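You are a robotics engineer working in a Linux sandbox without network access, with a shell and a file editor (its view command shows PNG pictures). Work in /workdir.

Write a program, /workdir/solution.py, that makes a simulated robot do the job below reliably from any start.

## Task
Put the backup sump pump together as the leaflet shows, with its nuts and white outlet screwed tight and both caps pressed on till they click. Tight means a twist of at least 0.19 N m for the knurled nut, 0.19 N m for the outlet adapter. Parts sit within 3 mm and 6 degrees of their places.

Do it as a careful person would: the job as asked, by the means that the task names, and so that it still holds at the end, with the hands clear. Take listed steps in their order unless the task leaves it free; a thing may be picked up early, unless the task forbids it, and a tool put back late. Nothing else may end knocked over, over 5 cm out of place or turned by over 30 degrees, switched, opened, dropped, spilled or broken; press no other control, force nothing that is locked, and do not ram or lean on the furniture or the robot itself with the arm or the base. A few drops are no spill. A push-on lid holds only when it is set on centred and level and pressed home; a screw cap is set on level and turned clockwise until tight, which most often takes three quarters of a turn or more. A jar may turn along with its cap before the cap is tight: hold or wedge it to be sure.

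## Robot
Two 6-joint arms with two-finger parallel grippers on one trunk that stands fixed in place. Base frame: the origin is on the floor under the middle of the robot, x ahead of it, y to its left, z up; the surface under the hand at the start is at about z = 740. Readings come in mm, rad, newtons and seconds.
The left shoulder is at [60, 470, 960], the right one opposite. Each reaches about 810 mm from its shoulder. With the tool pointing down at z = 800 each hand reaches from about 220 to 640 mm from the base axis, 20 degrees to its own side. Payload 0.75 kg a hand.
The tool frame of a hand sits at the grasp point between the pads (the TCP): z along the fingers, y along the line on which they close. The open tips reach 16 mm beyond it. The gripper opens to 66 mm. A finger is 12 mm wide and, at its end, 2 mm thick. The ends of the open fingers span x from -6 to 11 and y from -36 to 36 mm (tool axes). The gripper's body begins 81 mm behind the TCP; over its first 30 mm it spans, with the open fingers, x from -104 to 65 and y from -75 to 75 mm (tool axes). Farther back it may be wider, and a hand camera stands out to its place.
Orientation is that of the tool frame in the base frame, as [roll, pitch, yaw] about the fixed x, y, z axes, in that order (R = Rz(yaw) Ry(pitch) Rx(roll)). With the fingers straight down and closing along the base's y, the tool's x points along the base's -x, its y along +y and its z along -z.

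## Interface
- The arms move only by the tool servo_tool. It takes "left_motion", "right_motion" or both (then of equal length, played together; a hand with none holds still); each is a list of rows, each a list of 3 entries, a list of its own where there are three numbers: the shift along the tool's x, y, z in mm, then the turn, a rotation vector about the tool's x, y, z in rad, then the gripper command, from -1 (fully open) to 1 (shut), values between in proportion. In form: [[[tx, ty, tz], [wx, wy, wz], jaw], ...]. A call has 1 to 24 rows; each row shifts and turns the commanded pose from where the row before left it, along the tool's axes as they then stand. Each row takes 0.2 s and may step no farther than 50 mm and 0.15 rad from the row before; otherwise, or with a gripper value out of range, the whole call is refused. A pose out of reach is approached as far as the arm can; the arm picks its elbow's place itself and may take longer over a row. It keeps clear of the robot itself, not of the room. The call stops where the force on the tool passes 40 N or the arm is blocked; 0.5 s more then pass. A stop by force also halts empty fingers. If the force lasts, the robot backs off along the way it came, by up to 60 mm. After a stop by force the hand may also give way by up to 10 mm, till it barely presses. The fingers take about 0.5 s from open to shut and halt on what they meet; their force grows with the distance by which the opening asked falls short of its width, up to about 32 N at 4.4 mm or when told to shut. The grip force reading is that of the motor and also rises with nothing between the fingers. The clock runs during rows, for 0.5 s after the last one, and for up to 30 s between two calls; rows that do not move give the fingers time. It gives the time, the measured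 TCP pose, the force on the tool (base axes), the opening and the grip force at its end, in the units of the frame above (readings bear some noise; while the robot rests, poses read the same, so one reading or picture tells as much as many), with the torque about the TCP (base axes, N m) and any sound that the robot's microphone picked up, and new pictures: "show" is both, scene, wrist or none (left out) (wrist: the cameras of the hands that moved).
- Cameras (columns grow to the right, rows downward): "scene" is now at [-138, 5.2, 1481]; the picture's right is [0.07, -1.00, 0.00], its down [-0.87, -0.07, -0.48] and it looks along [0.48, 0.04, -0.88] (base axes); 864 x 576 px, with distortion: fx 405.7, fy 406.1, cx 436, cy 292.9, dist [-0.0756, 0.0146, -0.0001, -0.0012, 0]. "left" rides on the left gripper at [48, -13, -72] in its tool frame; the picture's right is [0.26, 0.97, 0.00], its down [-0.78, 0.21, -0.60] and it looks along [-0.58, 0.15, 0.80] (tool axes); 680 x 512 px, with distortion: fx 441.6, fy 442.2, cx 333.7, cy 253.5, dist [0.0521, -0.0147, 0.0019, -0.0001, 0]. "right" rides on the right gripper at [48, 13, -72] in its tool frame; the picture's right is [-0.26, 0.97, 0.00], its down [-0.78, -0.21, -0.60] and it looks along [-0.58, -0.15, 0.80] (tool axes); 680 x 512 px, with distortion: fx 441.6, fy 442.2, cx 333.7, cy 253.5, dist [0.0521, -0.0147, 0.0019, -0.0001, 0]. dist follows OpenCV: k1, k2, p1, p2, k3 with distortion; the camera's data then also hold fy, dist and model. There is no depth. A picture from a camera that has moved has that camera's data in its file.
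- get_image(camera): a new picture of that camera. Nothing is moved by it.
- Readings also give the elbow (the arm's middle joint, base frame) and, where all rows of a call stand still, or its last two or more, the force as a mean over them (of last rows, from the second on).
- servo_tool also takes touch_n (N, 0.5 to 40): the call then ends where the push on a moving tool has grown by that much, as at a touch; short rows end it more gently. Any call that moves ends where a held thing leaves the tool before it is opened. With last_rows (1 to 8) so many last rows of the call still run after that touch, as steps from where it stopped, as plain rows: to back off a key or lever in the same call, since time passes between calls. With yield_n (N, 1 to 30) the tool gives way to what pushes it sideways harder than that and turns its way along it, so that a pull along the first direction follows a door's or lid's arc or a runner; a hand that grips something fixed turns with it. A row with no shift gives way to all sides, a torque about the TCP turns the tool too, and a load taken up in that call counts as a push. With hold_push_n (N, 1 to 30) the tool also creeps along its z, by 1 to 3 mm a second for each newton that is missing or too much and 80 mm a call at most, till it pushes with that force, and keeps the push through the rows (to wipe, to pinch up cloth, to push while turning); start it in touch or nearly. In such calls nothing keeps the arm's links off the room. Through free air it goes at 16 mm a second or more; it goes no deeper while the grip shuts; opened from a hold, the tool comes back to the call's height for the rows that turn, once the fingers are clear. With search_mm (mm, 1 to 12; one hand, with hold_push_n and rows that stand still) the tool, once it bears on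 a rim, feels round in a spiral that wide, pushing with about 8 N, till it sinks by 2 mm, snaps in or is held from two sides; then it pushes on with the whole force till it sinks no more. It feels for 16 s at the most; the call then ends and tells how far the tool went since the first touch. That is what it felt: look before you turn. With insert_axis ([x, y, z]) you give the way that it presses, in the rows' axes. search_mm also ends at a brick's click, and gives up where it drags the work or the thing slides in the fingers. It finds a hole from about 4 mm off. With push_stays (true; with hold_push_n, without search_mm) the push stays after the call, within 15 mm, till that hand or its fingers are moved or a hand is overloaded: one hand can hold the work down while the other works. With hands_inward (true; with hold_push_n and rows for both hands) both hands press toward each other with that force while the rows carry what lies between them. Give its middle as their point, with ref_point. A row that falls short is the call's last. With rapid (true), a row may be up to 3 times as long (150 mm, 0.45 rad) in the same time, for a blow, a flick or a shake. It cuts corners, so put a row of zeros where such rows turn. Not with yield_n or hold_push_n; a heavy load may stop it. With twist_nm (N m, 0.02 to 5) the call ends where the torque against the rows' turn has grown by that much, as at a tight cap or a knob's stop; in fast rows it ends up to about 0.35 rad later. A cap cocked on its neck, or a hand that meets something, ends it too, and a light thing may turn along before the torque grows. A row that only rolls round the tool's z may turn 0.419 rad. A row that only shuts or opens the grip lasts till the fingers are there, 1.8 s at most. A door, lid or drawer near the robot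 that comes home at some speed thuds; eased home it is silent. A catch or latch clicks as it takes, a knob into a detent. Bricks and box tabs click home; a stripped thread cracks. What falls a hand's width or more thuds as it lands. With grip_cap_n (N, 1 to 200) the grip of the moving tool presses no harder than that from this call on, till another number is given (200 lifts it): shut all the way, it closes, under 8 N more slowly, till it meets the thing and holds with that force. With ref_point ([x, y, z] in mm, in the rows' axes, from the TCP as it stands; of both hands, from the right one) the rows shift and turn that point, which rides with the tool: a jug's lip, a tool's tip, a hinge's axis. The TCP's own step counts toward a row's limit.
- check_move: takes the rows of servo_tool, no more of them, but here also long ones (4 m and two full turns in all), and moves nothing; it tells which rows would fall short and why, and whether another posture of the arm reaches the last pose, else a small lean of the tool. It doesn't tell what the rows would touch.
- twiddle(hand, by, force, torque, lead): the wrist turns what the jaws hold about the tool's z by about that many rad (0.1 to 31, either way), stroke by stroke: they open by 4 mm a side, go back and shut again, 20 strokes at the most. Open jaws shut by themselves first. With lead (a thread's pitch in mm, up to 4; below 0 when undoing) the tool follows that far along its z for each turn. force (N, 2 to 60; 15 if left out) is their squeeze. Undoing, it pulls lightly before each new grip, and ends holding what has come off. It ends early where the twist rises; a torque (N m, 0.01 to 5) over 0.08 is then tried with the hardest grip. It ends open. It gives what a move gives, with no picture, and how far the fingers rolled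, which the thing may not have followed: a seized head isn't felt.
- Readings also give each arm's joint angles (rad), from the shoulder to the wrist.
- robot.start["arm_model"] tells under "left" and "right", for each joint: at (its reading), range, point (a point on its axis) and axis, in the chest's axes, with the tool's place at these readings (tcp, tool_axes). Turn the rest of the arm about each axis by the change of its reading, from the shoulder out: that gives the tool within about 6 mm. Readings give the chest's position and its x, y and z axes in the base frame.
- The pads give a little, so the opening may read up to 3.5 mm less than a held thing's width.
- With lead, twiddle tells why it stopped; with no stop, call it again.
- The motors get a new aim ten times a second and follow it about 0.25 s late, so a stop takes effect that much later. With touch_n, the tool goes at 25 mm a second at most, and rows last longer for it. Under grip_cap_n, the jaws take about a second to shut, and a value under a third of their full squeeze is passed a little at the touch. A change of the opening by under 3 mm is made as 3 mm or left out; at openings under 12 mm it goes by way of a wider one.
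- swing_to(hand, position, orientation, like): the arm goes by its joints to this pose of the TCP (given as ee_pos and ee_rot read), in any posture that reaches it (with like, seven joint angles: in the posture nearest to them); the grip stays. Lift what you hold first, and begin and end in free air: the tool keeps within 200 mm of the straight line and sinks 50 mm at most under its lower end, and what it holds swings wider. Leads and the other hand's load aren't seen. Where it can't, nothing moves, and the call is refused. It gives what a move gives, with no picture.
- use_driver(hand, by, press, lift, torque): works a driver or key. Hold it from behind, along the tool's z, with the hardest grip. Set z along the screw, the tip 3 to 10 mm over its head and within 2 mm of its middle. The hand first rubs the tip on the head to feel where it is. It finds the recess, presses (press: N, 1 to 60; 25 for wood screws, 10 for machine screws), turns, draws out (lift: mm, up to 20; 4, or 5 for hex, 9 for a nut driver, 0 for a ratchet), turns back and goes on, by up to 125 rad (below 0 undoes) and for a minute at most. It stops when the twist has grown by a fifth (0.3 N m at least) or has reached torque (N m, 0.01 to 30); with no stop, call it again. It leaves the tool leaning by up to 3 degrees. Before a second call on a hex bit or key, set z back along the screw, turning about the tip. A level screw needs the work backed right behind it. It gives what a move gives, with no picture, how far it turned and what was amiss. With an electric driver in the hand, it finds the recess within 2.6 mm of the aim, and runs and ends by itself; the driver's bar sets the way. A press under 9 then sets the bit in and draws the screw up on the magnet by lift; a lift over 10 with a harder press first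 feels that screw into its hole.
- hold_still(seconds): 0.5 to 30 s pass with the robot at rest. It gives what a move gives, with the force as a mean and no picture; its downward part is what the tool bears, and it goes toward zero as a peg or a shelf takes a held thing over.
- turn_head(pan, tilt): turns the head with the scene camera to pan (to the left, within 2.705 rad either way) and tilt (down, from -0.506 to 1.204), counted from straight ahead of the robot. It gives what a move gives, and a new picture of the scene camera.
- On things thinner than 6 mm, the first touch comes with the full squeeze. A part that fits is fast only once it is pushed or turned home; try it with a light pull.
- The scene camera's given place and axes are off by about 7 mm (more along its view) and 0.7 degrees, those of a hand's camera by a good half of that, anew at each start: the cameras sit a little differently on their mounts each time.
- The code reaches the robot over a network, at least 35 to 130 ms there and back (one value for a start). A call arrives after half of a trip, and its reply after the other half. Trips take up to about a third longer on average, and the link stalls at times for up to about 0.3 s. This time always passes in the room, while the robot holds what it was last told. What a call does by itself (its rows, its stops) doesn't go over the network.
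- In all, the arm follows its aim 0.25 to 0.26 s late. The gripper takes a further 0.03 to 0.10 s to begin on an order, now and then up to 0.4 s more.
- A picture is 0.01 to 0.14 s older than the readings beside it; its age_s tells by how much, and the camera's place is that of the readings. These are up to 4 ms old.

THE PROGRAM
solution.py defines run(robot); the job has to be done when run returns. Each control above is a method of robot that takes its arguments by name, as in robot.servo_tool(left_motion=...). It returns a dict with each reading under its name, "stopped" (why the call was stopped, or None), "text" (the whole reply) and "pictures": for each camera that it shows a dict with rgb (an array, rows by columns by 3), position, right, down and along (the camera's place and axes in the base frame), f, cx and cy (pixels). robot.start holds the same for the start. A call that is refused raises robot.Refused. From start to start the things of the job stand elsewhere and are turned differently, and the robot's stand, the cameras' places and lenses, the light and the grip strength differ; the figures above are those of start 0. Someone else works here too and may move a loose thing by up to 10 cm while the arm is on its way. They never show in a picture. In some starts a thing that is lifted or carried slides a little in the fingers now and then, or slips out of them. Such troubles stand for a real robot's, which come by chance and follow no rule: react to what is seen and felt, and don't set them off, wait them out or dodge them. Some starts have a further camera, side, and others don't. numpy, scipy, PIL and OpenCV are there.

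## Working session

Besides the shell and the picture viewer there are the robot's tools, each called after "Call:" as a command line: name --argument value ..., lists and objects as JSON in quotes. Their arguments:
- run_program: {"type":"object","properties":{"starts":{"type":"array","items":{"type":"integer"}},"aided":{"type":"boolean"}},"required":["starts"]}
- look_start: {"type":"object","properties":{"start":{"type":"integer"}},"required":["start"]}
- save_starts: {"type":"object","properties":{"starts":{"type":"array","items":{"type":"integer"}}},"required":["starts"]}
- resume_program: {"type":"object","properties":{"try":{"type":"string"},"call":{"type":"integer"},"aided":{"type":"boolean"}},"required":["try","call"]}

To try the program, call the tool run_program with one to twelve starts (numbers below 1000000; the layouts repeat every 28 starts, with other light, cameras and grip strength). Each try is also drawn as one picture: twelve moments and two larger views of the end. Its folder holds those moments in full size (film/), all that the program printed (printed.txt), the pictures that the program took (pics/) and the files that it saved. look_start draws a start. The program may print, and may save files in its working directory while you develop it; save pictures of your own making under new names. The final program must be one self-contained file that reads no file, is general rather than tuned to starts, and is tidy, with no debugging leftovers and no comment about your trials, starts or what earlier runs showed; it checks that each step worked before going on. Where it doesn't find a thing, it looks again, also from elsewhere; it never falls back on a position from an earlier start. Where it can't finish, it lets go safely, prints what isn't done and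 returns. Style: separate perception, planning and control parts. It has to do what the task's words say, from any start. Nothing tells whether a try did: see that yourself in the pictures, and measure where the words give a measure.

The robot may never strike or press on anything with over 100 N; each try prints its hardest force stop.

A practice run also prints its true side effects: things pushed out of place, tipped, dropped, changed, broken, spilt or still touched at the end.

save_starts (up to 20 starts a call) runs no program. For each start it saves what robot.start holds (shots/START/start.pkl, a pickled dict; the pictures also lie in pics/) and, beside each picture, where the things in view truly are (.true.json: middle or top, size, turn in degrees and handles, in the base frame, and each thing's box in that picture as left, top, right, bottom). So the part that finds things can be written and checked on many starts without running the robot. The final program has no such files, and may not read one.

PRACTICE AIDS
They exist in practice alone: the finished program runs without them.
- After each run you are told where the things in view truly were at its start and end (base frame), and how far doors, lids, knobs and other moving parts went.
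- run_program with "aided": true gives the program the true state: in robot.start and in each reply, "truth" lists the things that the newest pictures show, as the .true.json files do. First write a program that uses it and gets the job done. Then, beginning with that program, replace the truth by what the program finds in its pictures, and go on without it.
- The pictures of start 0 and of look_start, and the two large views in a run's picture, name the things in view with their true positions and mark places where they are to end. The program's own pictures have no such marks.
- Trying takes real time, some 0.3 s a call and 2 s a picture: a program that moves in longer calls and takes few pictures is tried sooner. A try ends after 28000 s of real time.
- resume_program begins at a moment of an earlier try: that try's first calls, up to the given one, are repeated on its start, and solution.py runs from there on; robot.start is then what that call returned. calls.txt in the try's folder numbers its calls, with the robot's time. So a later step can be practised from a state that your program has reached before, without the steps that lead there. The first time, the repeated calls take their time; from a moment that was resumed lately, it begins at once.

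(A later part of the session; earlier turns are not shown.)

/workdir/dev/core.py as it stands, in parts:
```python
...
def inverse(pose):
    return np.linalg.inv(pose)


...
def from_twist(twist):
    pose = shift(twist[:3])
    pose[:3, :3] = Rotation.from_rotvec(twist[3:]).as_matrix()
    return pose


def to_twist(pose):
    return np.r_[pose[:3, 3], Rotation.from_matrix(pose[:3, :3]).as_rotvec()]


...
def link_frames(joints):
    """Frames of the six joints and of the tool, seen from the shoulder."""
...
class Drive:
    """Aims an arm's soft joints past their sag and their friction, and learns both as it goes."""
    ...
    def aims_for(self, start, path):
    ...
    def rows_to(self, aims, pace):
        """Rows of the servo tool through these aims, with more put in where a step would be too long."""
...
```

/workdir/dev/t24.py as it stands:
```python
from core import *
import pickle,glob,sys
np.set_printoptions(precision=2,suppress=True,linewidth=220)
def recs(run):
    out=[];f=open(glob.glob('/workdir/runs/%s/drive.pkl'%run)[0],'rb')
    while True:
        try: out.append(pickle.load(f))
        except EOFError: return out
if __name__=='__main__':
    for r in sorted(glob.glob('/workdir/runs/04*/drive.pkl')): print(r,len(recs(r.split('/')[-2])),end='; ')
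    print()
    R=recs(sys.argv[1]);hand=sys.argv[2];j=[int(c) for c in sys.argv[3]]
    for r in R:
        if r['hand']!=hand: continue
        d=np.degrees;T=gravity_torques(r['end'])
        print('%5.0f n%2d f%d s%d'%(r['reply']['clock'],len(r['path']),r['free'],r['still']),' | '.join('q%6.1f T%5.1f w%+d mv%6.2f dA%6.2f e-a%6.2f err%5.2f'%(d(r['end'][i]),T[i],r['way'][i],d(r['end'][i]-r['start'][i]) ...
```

View /workdir/view/a.png

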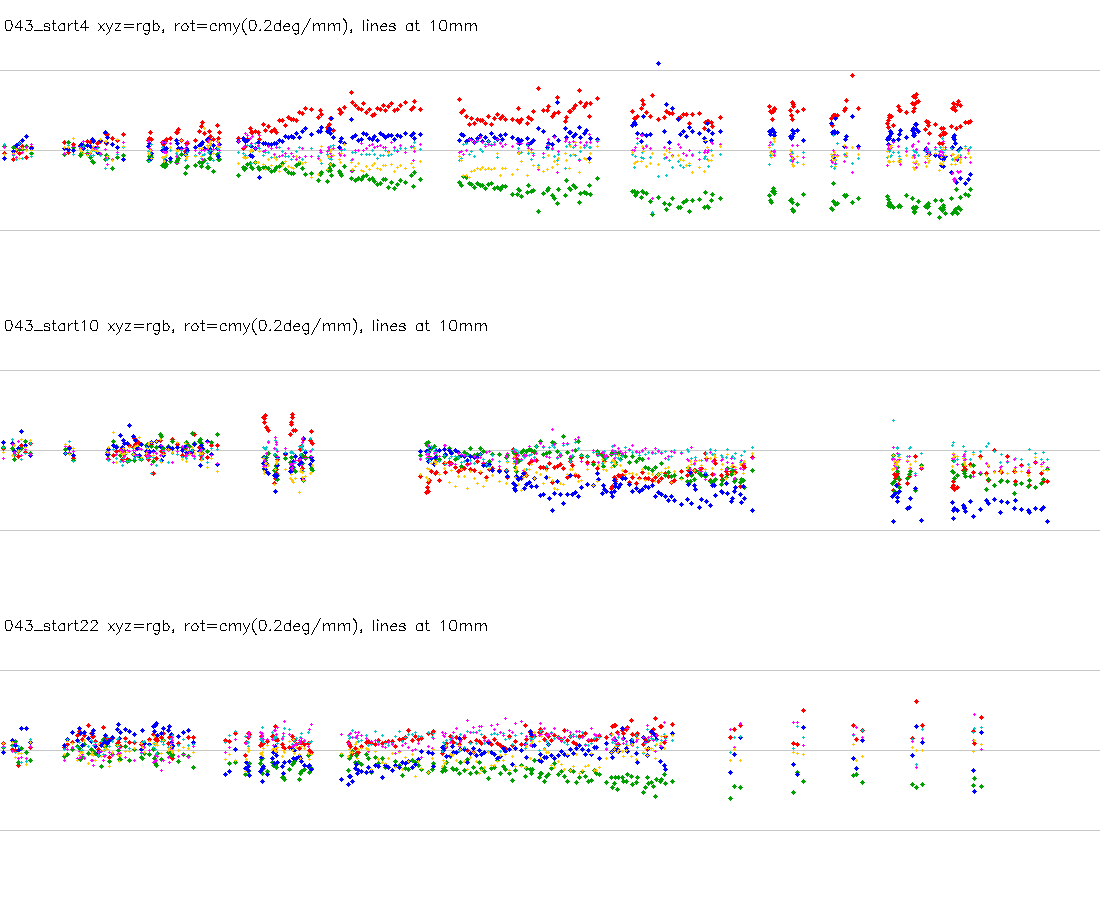

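```bash
cd /workdir/runs/043_start4; ls; sed -n '250,253p' calls.txt | cut -c1-420; cd /workdir/dev; cat > t34.py <<'E'
from t24 import *
d=np.degrees
R=[r for r in recs('043_start4') if r['hand']=='left']
for pt,pr in ((1,3),(2,3),(1,4),(2,4),(3,4)):
    E=np.eye(4);out=[]
    for r in R:
        D=Drive();D.aim,D.way,D.learnt,D.load=r['aim0'],r['way0'],r['learnt'],r['load']
        rows=D.rows_to(D.aims_for(r['start'],r['path']),3 if r['rapid'] else 1)
        M=E@link_frames(r['aim0'])[6]
        for t,w,_ in rows: M=M@from_twist(np.r_[np.round(t,pt),np.round(w,pr)])
        b=link_frames(D.aim)[6];E=M@inverse(b)
        if not out or r['reply']['clock']>out[-1][0]+300: out.append(np.r_[r['reply']['clock'],M[:3,3]-b[:3,3],d(to_twist(E)[5])])
    print(pt,pr,*[o.round(1) for o in out[1:]])
E
OMP_NUM_THREADS=1 python t34.py
```

```text
calls.txt
drive.pkl
film
film.png
log.txt
ov
pics
printed.txt
solution.py
250 613.6 s servo_tool
251 615.8 s servo_tool
252 617.8 s servo_tool
253 620.2 s servo_tool
1 3 [308.1   1.4  -1.8  -3.2   1. ] [609.3   3.   -4.2  -3.1   0.9] [911.4   5.8  -4.6  -3.2   2.8] [1241.3    5.3   -4.4   -4.3   -0.8] [1542.    10.2   -9.3  -11.1   -1.3]
2 3 [308.1   0.2  -0.3  -3.6   1. ] [609.3  -1.1  -0.6  -4.2   0.9] [911.4   1.5   1.   -5.4   2.8] [1241.3    1.     2.1   -6.5   -0.8] [1542.     6.4   -2.6  -12.6   -1.3]
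1 4 [308.1   1.3  -1.5   0.7   0. ] [609.3   4.3  -3.3   1.4  -0. ] [911.4   4.4  -5.3   2.5  -0.1] [1241.3    4.6   -5.8    2.9    0. ] [1542.     3.9   -6.2    1.5    0.1]
2 4 [308.1   0.1   0.1   0.3   0. ] [609.3   0.2   0.4   0.3  -0. ] [911.4   0.3   0.4   0.3  -0.1] [1241.3    0.4    0.8    0.7    0. ] [1542.     0.3    0.6   -0.2    0.1]
3 4 [308.1  -0.    0.1   0.1   0. ] [609.3   0.1   0.1   0.   -0. ] [911.4   0.2   0.1   0.2  -0.1] [1241.3    0.2    0.4    0.5    0. ] [1542.     0.     0.1   -0.2    0.1]
```

```bash
cd /workdir/dev; wc -l src/*; cat src/60_control.py
```

```text
    16 src/00_head.py
   184 src/10_geometry.py
   151 src/20_parts.py
   315 src/30_vision.py
   327 src/40_world.py
   199 src/45_bench.py
   476 src/50_plan.py
   151 src/60_control.py
   291 src/70_skills.py
   379 src/80_job.py
  2489 total


# ======================================================================================
# Control: the arms
# ======================================================================================

class Drive:
    """Aims an arm's soft joints past their sag and their friction, and learns both as it goes."""
    STIFFNESS = np.array([43, 265, 227, 10.4, 37, 10.4])
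    SAG, SAG_PER_TORQUE = np.radians([(0, 0.05, 0.5, 0, 0, 0), (0, 0.135, 0, 0.5, 0.3, 0)])
    SLACK, SLACK_PER_TORQUE = np.radians([(0.11, 0.2, 0.39, 0.13, 0.19, 0.15), (0, 0.075, 0, 0, 0, 0)])
    # For each joint, the spread of its sag and of its slack: at first, and what a long move adds.
    DOUBT, DRIFT = np.radians([[(0.1, 0.05), (0.5, 0.15), (0.5, 0.12), (0.1, 0.08), (0.2, 0.06), (0.15, 0.06)],
                               [(0.05, 0.02), (0.1, 0.06), (0.12, 0.08), (0.08, 0.06), (0.1, 0.02), (0.08, 0.02)]])
    JITTER = np.radians([0.13, 0.18, 0.26, 0.2, 0.24, 0.22])

    def __init__(self):
        self.aim, self.adrift, self.opening, self.load, self.unloaded = None, True, OPEN, 0.0, None
        self.way, self.learnt, self.covariance = np.ones(6), np.zeros((6, 2)), np.eye(2) * self.DOUBT[:, None] ** 2

    def lag(self, joints, way):
        """How far the joints rest from their aim after they have moved this way."""
        torques, burden = gravity_torques(joints), load_torques(joints, self.load)
        sag = self.SAG + self.SAG_PER_TORQUE * torques + burden / self.STIFFNESS + self.learnt[:, 0]
        return sag - way * (self.SLACK + self.SLACK_PER_TORQUE * np.abs(torques + burden) + self.learnt[:, 1])

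    def at_ease(self, joints):
        """The aim at which the joints stay where they are and push on nothing."""
        return joints - (self.lag(joints, 1) + self.lag(joints, -1)) / 2

    def aims_for(self, start, path):
        ways, turning_point = [], start
        for joints in path:
            moves = np.abs(joints - turning_point) > np.radians(0.07)
            self.way = np.where(moves, np.sign(joints - turning_point), self.way)
            turning_point = np.where(moves, joints, turning_point)
            ways.append(self.way)
        return path - self.lag(path, np.array(ways))

    def bias_for(self, joints, force):
        """How far past their rest the joints are to be aimed for the fingertips to push with a force."""
        return force @ tip_motion(joints)[:3] / 1000 / self.STIFFNESS

    def bear(self, load):
        """Take up or give up a load in kg, after which the sag has to be learnt anew."""
        if load != self.load:
            self.unloaded = self.unloaded if self.load else self.learnt
            self.load, self.learnt = load, self.unloaded
            self.covariance += np.eye(2) * (self.DOUBT[:, None] / 2) ** 2

    def learn(self, start, joints):
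        """A Kalman step on the sag and the slack, by where a free move has left the joints."""
        self.covariance += np.eye(2) * self.DRIFT[:, None] ** 2 * np.minimum(1, np.abs(joints - start) / 0.17)[:, None, None]
        surprise = np.clip(joints - self.aim - self.lag(joints, self.way), -0.02, 0.02)
        telling = ((joints - start) * self.way > np.radians(0.1)) | (surprise * self.way < 0) | (np.abs(joints - start) > 0.1)
        effect = np.stack([np.ones(6), -self.way], -1)
        link = np.einsum('jab,jb->ja', self.covariance, effect)
        gain = link * (telling / ((link * effect).sum(1) + self.JITTER ** 2))[:, None]
        self.learnt = self.learnt + gain * surprise[:, None]
        self.covariance -= gain[:, :, None] * link[:, None]

    def row(self, step=np.zeros(6)):
        return [step[:3].tolist(), step[3:].tolist(), float(np.clip(1 - 2 * self.opening / OPEN, -1, 1))]

    def rows_to(self, aims, pace):
        """Rows of the servo tool through these aims, with more put in where a step would be too long."""
        rows = []
        for aim in aims:
            for count in itertools.count(1):
                poses = link_frames(np.linspace(self.aim, aim, count + 1))[6]
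                steps = np.array([to_twist(step) for step in inverse(poses[:-1]) @ poses[1:]])
                if norm(steps[:, :3]).max() < (10 if self.load else 49 * pace) and norm(steps[:, 3:]).max() < 0.147 * pace:
                    break
            rows += map(self.row, steps)
            self.aim = aim
        return rows


class Rig:
    """The robot. Every reply goes into the world's estimate."""

    def __init__(self, robot, world):
        self.robot, self.world = robot, world
        self.drives = {hand: Drive() for hand in SIDE}
        self.clicks = 0
        self.read(robot.start)

    def read(self, reply):
        self.reply = reply
        self.clicks += bool(re.search('heard:.*(snap|click)', reply['text']))
        hear(reply)  # dev
        for hand in SIDE:
            tool = shift(np.array(reply[hand + '_ee_pos']) - SHOULDER[hand])
            tool[:3, :3] = Rotation.from_euler('xyz', reply[hand + '_ee_rot']).as_matrix()
            self.world.moved(hand, joints_for(tool), reply[hand + '_gripper_width'])

    def anchor(self, hand):
        """Make the robot's aim a known one, where the arm now is."""
        drive, joints = self.drives[hand], self.world.arms[hand].joints
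        drive.aim, drive.adrift = drive.at_ease(joints), False
        tool = shift(SHOULDER[hand]) @ link_frames(drive.aim)[6]
        try:
            self.read(self.robot.swing_to(hand=hand, position=tool[:3, 3].tolist(), like=list(self.reply[hand + '_joint angles']),
                                          orientation=Rotation.from_matrix(tool[:3, :3]).as_euler('xyz').tolist()))
            note('  anchor', self.reply['stopped'], np.degrees(self.world.arms[hand].joints - joints), 'F', self.reply[hand + '_ft_force'], 'M', self.reply[hand + '_moment'])
        except self.robot.Refused as refusal:
            note('REFUSED', refusal)
            drive.aim = joints

    def play(self, hand, aims=(), opening=None, still=0, show=False, **options):
        """Set the fingers to an opening, if one is given, and send the hand through the aims. False if it was stopped."""
        drive, rows = self.drives[hand], []
        if opening is not None:
            drive.opening = opening
            rows.append(drive.row())
        rows += drive.rows_to(aims, 3 if options.get('rapid') else 1) + [drive.row()] * still
        for first in range(0, len(rows), 24):
            shown = {'show': 'wrist'} if show and first + 24 >= len(rows) else {}
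            self.read(self.robot.servo_tool(**{hand + '_motion': rows[first:first + 24]}, **shown, **options))
            if self.reply['stopped'] or 'short' in self.reply['text'] or 'out of reach' in self.reply['text']:
                note('  stop', (self.reply['stopped'] or '')[:110] or self.reply['text'].split('\n')[-3:], 'F', self.reply[hand + '_ft_force'], 'M', self.reply[hand + '_moment'])
                self.anchor(hand)
                drive.adrift = True
                return False
        return True

    def follow(self, hand, path, free=True, **options):
        """Lead the joints along a path of readings. Only a free move tells about the sag and the friction."""
        drive, arm = self.drives[hand], self.world.arms[hand]
        start = arm.joints
        record = dict(hand=hand, start=arm.joints, aim0=drive.aim, way0=drive.way, path=path, learnt=drive.learnt.copy(), load=drive.load, free=free, still=options.get('still', 0), rapid=options.get('rapid'))  # dev
        done = self.play(hand, drive.aims_for(start, path), **options)
        drive_log(dict(record, done=done, aim=drive.aim, way=drive.way, end=arm.joints, reply={k: v for k, v in self.reply.items() if k.startswith(hand) or k == 'clock'}))  # dev
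        if done and free:
            drive.learn(start, arm.joints)
        return done

    def glide(self, hand, tool, step=12.0, **options):
        """Move the tool straight to a pose, or as near as it reaches, by this many mm a row."""
        arm = self.world.arms[hand]
        return self.follow(hand, arm.readings_for(between(arm.tool(), within_reach(arm, tool), step))[0], **options)

    def ease(self, hand, **options):
        """Stop pushing."""
        drive = self.drives[hand]
        self.play(hand, np.linspace(drive.aim, drive.at_ease(self.world.arms[hand].joints), 4)[1:], **options)

    def picture(self, hand):
        """The picture of the last reply, or a new one."""
        data = self.reply.get('pictures', {}).pop(hand, None) or self.robot.get_image(camera=hand)['pictures'][hand]
        return Picture(data)
```

```bash
cd /workdir/dev; cat src/50_plan.py
```

```text
# ======================================================================================
# Planning: holds, free space and paths
# ======================================================================================

JOINT_LOW = np.array([-2.9, -1.6, 0.0, -2.8, 0.22, -2.9])
JOINT_HIGH = np.array([2.9, 1.2, 2.9, 2.8, 2.1, 2.9])
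LEAST_BEND = 0.28
EASY_TORQUE, LIFTING_TORQUE = 11.5, 12.7
DECK = (178.0, 885.0)
LEANS = np.radians([0, 10, 19, 27, 34, 41, 48, 54, -15, -30, -45])
SPINS = turn(Z, np.arange(24) * np.pi / 12)


@dataclass
class Grip:
    """The fingers meet a part this high, this far from their tips and this far from its axis.

    A part that is to be handed over may be taken at one of the lower heights.
    """
    width: float
    height: float
    depth: float
    offset: float = 0.0
    play: float = 20.0
    lower: tuple = ()
    mass: float = 0.0

    @property
    def opening(self):
        return min(self.width + self.play, OPEN)

    def fits(self, width):
        """Whether fingers that have shut to this width hold the part."""
        return abs(width + 1 - self.width) < 4

    def holds(self, leans=LEANS, spins=SPINS, height=None, tilt=0.0):
        """Tool poses in the part's frame, for each lean and side and for each spin about the part's axis."""
        pinch = shift(self.depth * UP - PAD_TIP)
        sides = (self.offset, -self.offset) if self.offset else (0,)
        return np.array([spins @ shift((0, y, height or self.height)) @ turn(X, -np.sign(y) * tilt) @ pointing(0, lean) @ pinch
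                         for lean in leans for y in sides])


GRIPS = {
    'housing': Grip(35, 35, 9, offset=58.5, play=18),
    'shaft': Grip(8, 68, 7, play=18, lower=(28,)), 'impeller': Grip(24, 40, 10), 'ring': Grip(7.3, 4, 3.5, offset=49.3, play=16),
    'motor': Grip(56, 45, 13, mass=0.72), 'nut': Grip(24.4, 11.5, 5.5), 'poppet': Grip(11.8, 33, 5.5), 'adapter': Grip(43, 37, 9),
    'riser': Grip(33.4, 62, 13, lower=(22,)), 'rod': Grip(8, 118, 11, lower=(76,)), 'bumper': Grip(22, 9, 5.5),
    'float': Grip(48, 33, 11), 'cap': Grip(49.4, 10.5, 6.5), 'stop': Grip(20.8, 10.5, 6.5),
}


def part_spheres(shape, pose):
    """Small spheres on the rims of a part's solids."""
    points = [(x, y, z) + radius * direction for x, y, _, radius, low, high in shape.solids
              for z in np.linspace(low, high, 2 + int((high - low) / 25))
              for direction in heading(np.linspace(0, 2 * np.pi, 4 + int(radius / 3), endpoint=False))]
    return np.c_[carry(pose, np.array(points)), np.zeros(len(points))]


def padded(spheres):
    """Radii of a hand's spheres, with an allowance that grows away from the fingertips."""
    return spheres[:, 3] + 0.035 * norm(spheres[:, :3] - FINGERTIP * UP)


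class Space:
    """What a hand has to keep clear of: bodies (shape, pose), and the other hand if that is named."""

    def __init__(self, world, bench, but=(), extra=(), other=None):
        self.world, self.bench, self.other = world, bench, other
        self.bodies = [(thing.shape, thing.pose) for thing in world.known(but) if not thing.in_hand] + list(extra)

    def distance(self, points, limit=70.0):
        """Signed distance of points from all things, the bench top, the tall furniture and the robot's deck."""
        x, _, z = points.T
        nearest = np.minimum(z - TABLE + 3, corner_distance(x - DECK[0], z - DECK[1]))
        nearest = np.minimum(nearest, self.bench.at(self.bench.room, points))
        for shape, pose in self.bodies:
            hull = carry(pose, shape.hull)
            near = np.flatnonzero(((points > hull.min(0) - limit) & (points < hull.max(0) + limit)).all(1))
            nearest[near] = np.minimum(nearest[near], shape.distance(carry(inverse(pose), points[near])))
        if self.other:
            arm = self.world.arms[self.other]
            spheres, local = hand_spheres(self.other, arm.width), carry(inverse(arm.tool()), points)
            near = np.flatnonzero(norm(local) < 300)
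            nearest[near] = np.minimum(nearest[near], (cdist(local[near], spheres[:, :3]) - padded(spheres)).min(1))
        return nearest

    def clearance(self, tools, spheres):
        """The least gap of the spheres at each tool pose."""
        centres = carry(tools, spheres[:, :3])
        return (self.distance(centres.reshape(-1, 3)).reshape(centres.shape[:-1]) - padded(spheres)).min(-1)

    def posture_cost(self, hand, tools):
        """How awkward the arm is at each tool pose; infinite if out of reach."""
        joints, bend = self.world.arms[hand].readings_for(tools)
        shoulder, forearm, wrist, roll = (joints[..., i] for i in (1, 3, 4, 5))
        cost = (6 * np.maximum(0, 0.6 - bend) + 50 * np.maximum(0, shoulder - 1.12) + 0.5 * forearm ** 2 + 0.12 * roll ** 2
                + 2 * np.maximum(0, 0.8 - wrist) + 15 * np.maximum(0, 0.42 - wrist) + 1.2 * tilt_of(tools @ turn(Y, np.pi)))
        reached = (bend > LEAST_BEND) & ((joints > JOINT_LOW) & (joints < JOINT_HIGH)).all(-1)
        return np.where(reached, cost, np.inf)

    def cost(self, hand, tools, width, rise, mass=0.0):
        """Cost of being at each tool pose, and that much above it, with the fingers this wide; infinite if it can't be."""
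        cost = np.maximum(self.posture_cost(hand, tools), self.posture_cost(hand, lift(rise) @ tools))
        if mass:
            cost += 2.5 * np.maximum(0, shoulder_torque(self.world.arms[hand].readings_for(tools)[0], mass) - EASY_TORQUE)
        reached = np.isfinite(cost)
        cost[reached] += gap_cost(self.clearance(tools[reached], hand_spheres(hand, width)))
        return cost


def gap_cost(gap):
    return np.where(gap > 0.5, 0.35 * np.maximum(0, 7 - gap), 20 - 5 * gap) + np.where(gap > -2, 0, np.inf)


def cheapest(cost):
    return np.unravel_index(np.argmin(cost), np.shape(cost))


def between(start, end, step, angle=0.1):
    """Poses along the straight way from one pose to another, without the first."""
    offset, twist = end[:3, 3] - start[:3, 3], to_twist(inverse(start) @ end)
    count = int(max(norm(offset) / step, norm(twist[3:]) / angle)) + 1
    return np.array([shift(offset * k) @ start @ from_twist(np.r_[0, 0, 0, twist[3:] * k])
                     for k in np.arange(1, count + 1) / count])


def within_reach(arm, tool):
    """A tool pose, drawn towards the shoulder as far as the arm needs."""
    inward = heading(bearing(SHOULDER[arm.hand] - spot(tool, (0, 0, -HAND_LENGTH))))
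    options = shift(np.outer(np.arange(0, 200, 2.0), inward)) @ tool
    joints, bend = arm.readings_for(options)
    return options[np.argmax((bend > 0.6 * LEAST_BEND) & (joints[:, 1] < JOINT_HIGH[1] + 0.012))]


def plan_path(space, arm, goal, spheres):
    """Joint readings along a way to a tool pose: direct if that is clear, else up, over and down."""
    start, best = arm.tool(), (-np.inf, None)
    for height in (0, 800, 830, 870, 910, 950, 1000, 1060):
        up, over = (within_reach(arm, lift(max(0.0, height - tool[2, 3])) @ tool) for tool in (start, goal))
        rising, sinking = (arm.readings_for(between(a, b, 25))[0] for a, b in ((start, up), (over, goal)))
        first, last = rising[-1], arm.readings_for(over)[0]
        count = int(np.abs((last - first) * (1.6, 1.6, 1.2, 1, 1, 0.8)).max() / 0.05) + 1
        joints = np.vstack([rising, np.linspace(first, last, count + 1)[1:], sinking])
        tools = arm.tool(joints)
        from_ends = np.minimum(norm(tools[:, :3, 3] - start[:3, 3]), norm(tools[:, :3, 3] - goal[:3, 3]))
        gaps = space.clearance(np.array([start, *tools]), spheres)
        wanted = np.minimum(min(gaps[0], gaps[-1]) - 2 + 0.12 * from_ends, 28)
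        spare = (gaps[1:] - wanted).min()
        best = max(best, (spare, joints), key=lambda option: option[0])
        if spare >= 0:
            break
    return best[1]


FIRST_VIEWS = (((470, 300), 350, -0.1, 1.3), ((640, 220), 430, 0.2, 0.5), ((600, -50), 450, 0.3, -0.3),
               ((330, -50), 420, 0.0, 0.6), ((340, 170), 400, -0.25, -0.7))


def viewing(hand, targets, distance, lean, spin):
    """Tool poses from which the hand's camera has these points in view, above the gap between the fingers."""
    sight = spot(nominal_mount(hand), unit(np.array([0, -0.25, 1])) * distance)
    return shift(targets) @ pointing(bearing(targets - SHOULDER[hand]), lean) @ turn(Z, spin * SIDE[hand]) @ shift(-sight)


def best_view(space, hand, window, interest):
    """The tool pose whose picture, masked like the window, shows most of what is of interest; and how much."""
    points, weights = space.bench.points[::4, ::4].reshape(-1, 3), interest[::4, ::4].ravel()
    points, weights = (values[weights > 0.02 * weights.max()] for values in (points, weights))
    targets = space.bench.points[8::14, 8::14].reshape(-1, 3)
    ways = itertools.product((300, 400), (-0.3, 0.1, 0.5), (-0.7, 0.3, 1.3))
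    tools = np.concatenate([viewing(hand, targets, *way) for way in ways])
    tools = tools[space.posture_cost(hand, tools) < 3]
    tools = tools[space.clearance(tools, hand_spheres(hand, OPEN)) > 25]
    gains = well_shown(window, carry(inverse(tools @ nominal_mount(hand)), points)) @ weights
    return gains.max(), tools[gains.argmax()]


# ======================================================================================
# Planning: how each part gets to its seat
# ======================================================================================

RESTAGING, HANDING_OVER = 5.0, 7.0
STROKE_STEP = np.radians(5)
MEETING_PLACE = np.array([370.0, 0.0, 990.0])


@dataclass
class Seat:
    """A part's place in the frame of the part that takes it, with heights above that place.

    At the entry the two parts first meet, and at the release the fingers let go. A part with a pitch is then screwed
    down, and one that clicks is pressed on.
    """
    name: str
    base: str
    place: tuple
    entry: float
    release: float = 0.0
    pitch: float = 0.0
    clicks: bool = False


SEATS = [
    Seat('shaft', 'housing', (0, 0, 6), 18), Seat('impeller', 'shaft', (0, 0, 18), 58),
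    Seat('ring', 'housing', (0, 0, 46), 4, 4), Seat('motor', 'housing', (0, 0, 52), 32),
    *[Seat('nut', 'housing', (x, y, 72), 12, 6, pitch=1.0) for x, y in STUDS],
    Seat('poppet', 'housing', (*OUTLET, 36), 18), Seat('adapter', 'housing', (*OUTLET, 50), 12, 7, pitch=2.2),
    Seat('riser', 'adapter', (0, 0, 25), 22), Seat('rod', 'housing', (*SOCKET, 8), 22),
    Seat('bumper', 'rod', (0, 0, 22), 113, 4), Seat('float', 'rod', (0, 0, 36), 99),
    Seat('cap', 'motor', (0, 0, 62), 11, 3, clicks=True), Seat('stop', 'rod', (0, 0, 125), 10, 2, clicks=True),
]
SPARE_HOLE = Seat('rod', 'rack', IN_RACK['shaft'], 18)


def rack_holes(world, thing):
    """The holes of the rack that are free for a part that belongs there."""
    names = [name for name in IN_RACK if name == thing.name or world[name].fixed] if thing.name in IN_RACK else []
    return [Seat(thing.name, 'rack', IN_RACK[name], 18) for name in names]


@dataclass
class Leg:
    """One carry of a part: the hand, its pose in the part's frame, and where to: 'goal', 'bench' or 'hand'."""
    cost: float
    hand: str = None
    hold: np.ndarray = None
    to: str = 'goal'
    site: np.ndarray = None


def blindness(hand, holds):
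    """Cost of holds in which the hand's camera doesn't see the foot of the part."""
    x, y, z = np.moveaxis(inverse(holds @ nominal_mount(hand))[..., :3, 3], -1, 0)
    return 8 * np.clip(np.abs(np.arctan2(y, z)) - 0.42, 0, 0.3)


def delivery_costs(space, thing, goal, rise):
    """For each hand and each of a part's usual holds, the cost of bringing the part down to a goal."""
    grip = GRIPS[thing.name]
    holds = grip.holds()
    costs = np.array([space.cost(hand, goal @ holds, grip.width + 8, rise, grip.mass) + blindness(hand, holds[:, :1]) for hand in SIDE])
    return np.broadcast_to(costs.min(-1, keepdims=True), costs.shape) if thing.shape.round else costs


def plan_leg(space, thing, to_go, spots=()):
    """The first carry of the cheapest route to a goal, by way of free spots on the bench if that is cheaper."""
    grip = GRIPS[thing.name]
    holds = grip.holds()

    def costs(site):
        return np.array([space.cost(hand, site @ holds, grip.opening, 40, grip.mass) for hand in SIDE])

    taking, target = costs(thing.pose), np.full(to_go.shape, -1)
    sites = [site @ spin for site in spots for spin in (SPINS[:1] if thing.shape.round else SPINS[::3])]
    if sites and (taking + to_go).min() > to_go.min() + RESTAGING:
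        tables = np.array([costs(site) for site in spots])
        tables = (tables.min(-1, keepdims=True) if thing.shape.round else
                  np.array([np.roll(table, -k, -1) for table in tables for k in range(0, len(SPINS), 3)]))
        for _ in range(2):
            onward = tables + (tables + to_go).min((1, 2, 3), keepdims=True) + RESTAGING
            target, to_go = np.where(onward.min(0) < to_go, onward.argmin(0), target), np.minimum(onward.min(0), to_go)
    best = cheapest(taking + to_go)
    leg = Leg((taking + to_go)[best], list(SIDE)[best[0]], holds[best[1:]])
    if target[best] >= 0:
        leg.to, leg.site = 'bench', sites[target[best]]
    return leg


def plan_meeting(space, thing, giver, given, to_go):
    """How the other hand takes a part out of the giver's hold: the cost, the part's pose in the air and the new hold."""
    grip, taker = GRIPS[thing.name], OTHER[giver]
    cost = to_go[list(SIDE).index(taker)].ravel()
    holds, cost = grip.holds().reshape(-1, 4, 4)[np.isfinite(cost)], cost[np.isfinite(cost)]
    giving, taking = hand_spheres(giver, grip.width + 12), hand_spheres(taker, grip.opening)
    gaps = np.full(len(holds), np.inf)
    for giver_back, taker_back in ((0, 0), (0, 25), (0, 55), (25, 0), (55, 0)):
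        centres = carry(holds @ lift(-taker_back), taking[:, :3]).reshape(-1, 3)
        distances = cdist(centres, carry(given @ lift(-giver_back), giving[:, :3])) - padded(giving)
        gaps = np.minimum(gaps, (distances.min(1).reshape(len(holds), len(taking)) - padded(taking)).min(1))
    cost = cost + gap_cost(gaps - 2)
    best = np.argsort(cost)[:30]
    if not len(best) or np.isinf(cost[best[0]]):
        return np.inf, None, None
    aims = np.concatenate([pointing(np.arange(12) * np.pi / 6, lean) for lean in (0.25, 0.6, 0.95, 1.3)])
    tools = (shift(MEETING_PLACE) @ aims[:, None] @ SPINS[::2]).reshape(-1, 4, 4)
    tools = tools[space.posture_cost(giver, tools) < 5]
    takers = tools[:, None] @ inverse(given) @ holds[best]
    crossing = sum(np.maximum(0, 70 - SIDE[hand] * spot(poses, -HAND_LENGTH * UP)[..., 1])
                   for hand, poses in ((giver, tools[:, None]), (taker, takers)))
    total = (space.posture_cost(giver, tools)[:, None] + cost[best] + 0.05 * crossing
             + np.maximum(space.posture_cost(taker, takers), space.posture_cost(taker, takers @ lift(-70))))
    offer, hold = cheapest(total)
    return total.min(), tools[offer] @ inverse(given), holds[best[hold]]


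def plan_handover(space, thing, to_go):
    """The cheapest way to pick a part up so that the other hand can take it over."""
    grip, options = GRIPS[thing.name], []
    for hand, height in itertools.product(SIDE, grip.lower):
        holds = grip.holds(height=height)
        costs = space.cost(hand, thing.pose @ holds, grip.opening, 40)
        options += [(row.min(), hand, circuit[row.argmin()]) for row, circuit in zip(costs, holds) if np.isfinite(row.min())]
    legs = [Leg(cost + HANDING_OVER + plan_meeting(space, thing, hand, hold, to_go)[0], hand, hold, 'hand')
            for cost, hand, hold in options]
    return min(legs, key=lambda leg: leg.cost, default=Leg(np.inf))


def free_spots(space, thing, remoteness, count=8):
    """Poses on the bare bench top with room for the fingers, the least remote first."""
    if thing.name in IN_RACK:
        return []
    points = space.bench.points[::3, ::3].reshape(-1, 3)
    points = points[space.bench.at(space.bench.bare, points) > thing.shape.radius + 14]
    for shape, pose in space.bodies:
        for x, y, _, radius, _, top in shape.solids:
            room = radius + thing.shape.radius + 16 + 0.25 * min(pose[2, 3] + top - TABLE, 160)
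            points = points[norm((points - spot(pose, (x, y, 0)))[:, :2]) > room]
    spots = []
    while len(points) and len(spots) < count:
        spots.append(points[remoteness(points).argmin()])
        points = points[norm(points - spots[-1]) > 55]
    return [shift(place) for place in spots]


def reach_to(points):
    """Level distances of points from the left and the right shoulder."""
    return np.array([norm((points - shoulder)[..., :2]) for shoulder in SHOULDER.values()])


def plan_route(space, thing, goal, rise):
    """The first carry on the cheapest of all routes to a goal."""
    to_go = delivery_costs(space, thing, goal, rise)
    leg = plan_leg(space, thing, to_go, free_spots(space, thing, lambda points: reach_to(points).max(0)))
    if leg.cost > to_go.min() + HANDING_OVER + 4:
        leg = min(leg, plan_handover(space, thing, to_go), key=lambda option: option.cost)
    note('leg', thing.name, leg.hand, leg.to, leg.cost, 'goal', to_go.min((1, 2)), 'lean', leg.hold is not None and np.degrees(np.pi - tilt_of(leg.hold)))
    return leg


def find_hindrance(world, bench, thing, goal, rise, cost):
    """The neighbour without which a part's route would cost much less; None if there is none."""
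    neighbours = sorted((other for other in world.known([thing]) if other.loose), key=lambda other: norm(other.place - thing.place))
    return next((other for other in neighbours[:3]
                 if plan_route(Space(world, bench, [other]), thing, goal, rise).cost < cost - 12), None)


def plan_push(space, thing):
    """The hand, and its pose in a part's frame, whose shut fingertips best press on the part's top."""
    holds = Grip(0, thing.shape.height, 0).holds(LEANS[:6])
    cost = np.array([space.cost(hand, thing.pose @ holds, 0, 30) + 4 * tilt_of(holds @ turn(Y, np.pi)) for hand in SIDE])
    best = cheapest(cost)
    return (list(SIDE)[best[0]], holds[best[1:]]) if np.isfinite(cost[best]) else (None, None)


def plan_slide(space, arm, thing):
    """The shift along the bench top that brings a heavy part to where the arm that holds it can lift it."""
    grip, tool = GRIPS[thing.name], arm.tool()
    spheres = np.vstack([hand_spheres(arm.hand, grip.width), part_spheres(thing.shape, thing.local)])
    directions = heading(bearing(SHOULDER[arm.hand] - thing.place) + np.radians(np.arange(-45, 46, 15)))
    offsets = directions[:, None] * np.arange(0, 200, 10.0)[:, None]
    tools = shift(offsets) @ tool
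    gaps = space.clearance(lift(12) @ tools, spheres)
    free = np.minimum.accumulate(gaps, 1) > min(gaps[0, 0] - 1, 6)
    cost = np.maximum(shoulder_torque(arm.readings_for(tools)[0], grip.mass), LIFTING_TORQUE) + 0.002 * norm(offsets)
    return offsets[cheapest(np.where(free, cost, np.inf))]


def best_spin(space, hand, thing, site, rise):
    """The turn about its axis with which a held part is best brought to a site; None if there is no way."""
    spins = turn(Z, np.arange(48) * np.pi / 24) if thing.shape.round else SPINS[:1]
    cost = space.cost(hand, site @ spins @ inverse(thing.local), GRIPS[thing.name].width + 8, rise)
    return spins[cost.argmin()] if np.isfinite(cost.min()) else None


def plan_stroke(space, name, site):
    """The hand and the tool poses, in the site's frame, of the widest clockwise stroke on a screw part; and its cost."""
    grip, options = GRIPS[name], []
    holds = grip.holds(LEANS[:4], turn(Z, -np.arange(72) * STROKE_STEP)) @ shift((1.5, 0, 0))
    for hand, circuit in itertools.product(SIDE, holds):
        cost = space.cost(hand, site @ circuit, grip.width + 7, 15)
        order = np.roll(np.arange(len(circuit)), -cost.argmax())
        runs, count = ndimage.label(cost[order] < 5.5)
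        for run in (order[runs == label] for label in range(1, count + 1)):
            run = run[max(0, len(run) - 29) // 2:][:29]
            options.append((40 / len(run) + 0.5 * cost[run].mean() + 6 * tilt_of(circuit[0] @ turn(Y, np.pi)), hand, circuit[run]))
    return min(options, key=lambda option: option[0], default=(np.inf, None, None))


# ======================================================================================
# Planning: drawing the housing within reach
# ======================================================================================

TUG, TUG_SKEWS, TUG_REACH = 28.0, np.radians([-26, 0, 26]), 695.0
SCREW_REACH, CARRY_REACH = 580.0, 555.0


def plan_drag(world, bench, stuck=()):
    """The cheapest series of tugs (hand, direction, pose) on the housing, and the parts that are in its way.

    The housing is too heavy to lift, and a hand can only draw it roughly towards its own shoulder.
    """
    housing = world['housing']
    things = world.known([housing])
    discs = np.array([(*spot(thing.pose, (x, y, 0)), radius + (24 if thing.shape.radius < 45 else 8), index)
                      for index, thing in enumerate(things) for x, y, _, radius, _, _ in thing.shape.solids]
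                     + [(*bench.rest, 72, len(things))])
    prices = [np.inf if thing in stuck or thing.name in ('rack', 'ring', *IN_RACK) else 1.5 + 5 * GRIPS[thing.name].mass
              for thing in things]
    prices, axes = prices + [np.inf], housing.pose[:3, :2]
    screws = np.vstack([STUDS, OUTLET]) @ axes.T

    def depths(place):
        local = (discs[:, :3] - place) @ axes
        return discs[:, 3] - housing.shape.distance(np.c_[local, np.full(len(local), 10.0)])

    def awkwardness(place):
        return ((np.maximum(0, reach_to(place + screws).min(0) - SCREW_REACH) ** 2).sum() / 150
                + np.maximum(0, reach_to(place).min(0) - 520) * 0.01
                + np.maximum(0, reach_to(place)[np.argmin(reach_to(world['motor'].place))] - CARRY_REACH) ** 2 / 200)

    allowed = np.maximum(depths(housing.place) + 1, 0)
    routes = [(0.0, housing.place, (), frozenset())]
    best = (awkwardness(housing.place), (), frozenset())
    for _ in range(10):
        onward = {}
        for (cost, place, tugs, blockers), hand, skew in itertools.product(routes, SIDE, TUG_SKEWS):
            direction = heading(bearing(SHOULDER[hand] - place) + skew)
            there = place + TUG * direction
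            if norm((place - SHOULDER[hand])[:2]) > TUG_REACH or bench.at(bench.margin, there) < 80:
                continue
            met = frozenset(discs[depths(there) > allowed, 4].astype(int)) - blockers
            cost += 0.4 + 0.3 * abs(skew) + sum(prices[index] for index in met) + 0.7 * bool(tugs and tugs[-1][0] != hand)
            cell = (hand, *np.rint(there[:2] / 12))
            if cost < min(best[0], onward.get(cell, (np.inf,))[0]):
                onward[cell] = (cost, there, tugs + ((hand, direction, shift(there - housing.place) @ housing.pose),), blockers | met)
        routes = list(onward.values())
        best = min([best] + [(cost + awkwardness(place), *rest) for cost, place, *rest in routes], key=lambda option: option[0])
    return best[1], [things[index] for index in best[2]]


def plan_removal(world, bench, thing, reserved, user):
    """The carry that takes a part to a near spot that is clear of reserved bodies and that a hand reaches easily."""
    spots = free_spots(Space(world, bench, [thing], reserved), thing,
                       lambda points: norm(points - thing.place) + 3 * np.maximum(0, reach_to(points)[user] - 560), 6)
    space, legs = Space(world, bench), []
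    for rank, site in enumerate(spots):
        site = site @ turn(Z, bearing(thing.pose[:3, 0]))
        leg = plan_leg(space, thing, delivery_costs(Space(world, bench, [thing]), thing, site, 40))
        legs.append(Leg(leg.cost + 0.5 * rank, leg.hand, leg.hold, 'bench', site))
    return min(legs, key=lambda leg: leg.cost, default=Leg(np.inf))


def plan_clearing(world, bench, thing, tugs):
    """The carry that takes a part out of the housing's way, towards the hand that will need it."""
    seat = next(seat for seat in SEATS if seat.name == thing.name)
    way = [(SHAPES['housing'], shift(offset) @ pose) for _, _, pose in tugs for offset in 22 * heading(np.arange(4) * np.pi / 2)]
    tower = {'adapter': OUTLET, 'rod': SOCKET}.get(seat.base, seat.place[:2])
    return plan_removal(world, bench, thing, way, np.argmin(reach_to(spot(tugs[-1][2], (*tower, 0)))))


def plan_tug(space, hand, direction, last=None):
    """The hold on the chamber's wall for a tug in a direction, best like the last one; None if there is none."""
    housing, grip = space.world['housing'], GRIPS['housing']
    holds = np.concatenate([grip.holds(np.radians(np.arange(-30, 31, 10)), turn(Z, np.arange(48) * np.pi / 24), tilt=tilt)
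                            for tilt in (0.07, 0.15)]).reshape(-1, 4, 4)
    tools = housing.pose @ holds
    askew = 1 - unit((spot(tools, PAD_TIP) - housing.place) * (1, 1, 0)) @ direction
    cost = (space.cost(hand, tools, grip.opening, 40) + 14 * askew + 12 * np.abs(tools[:, 2, 1])
            + 4 * np.maximum(0, 1.1 - space.world.arms[hand].readings_for(tools)[1]))
    if last is not None:
        cost += 1.0 * (np.abs(holds - last).max((1, 2)) > 1e-6)
    return holds[cost.argmin()] if cost.min() < 20 else None
```

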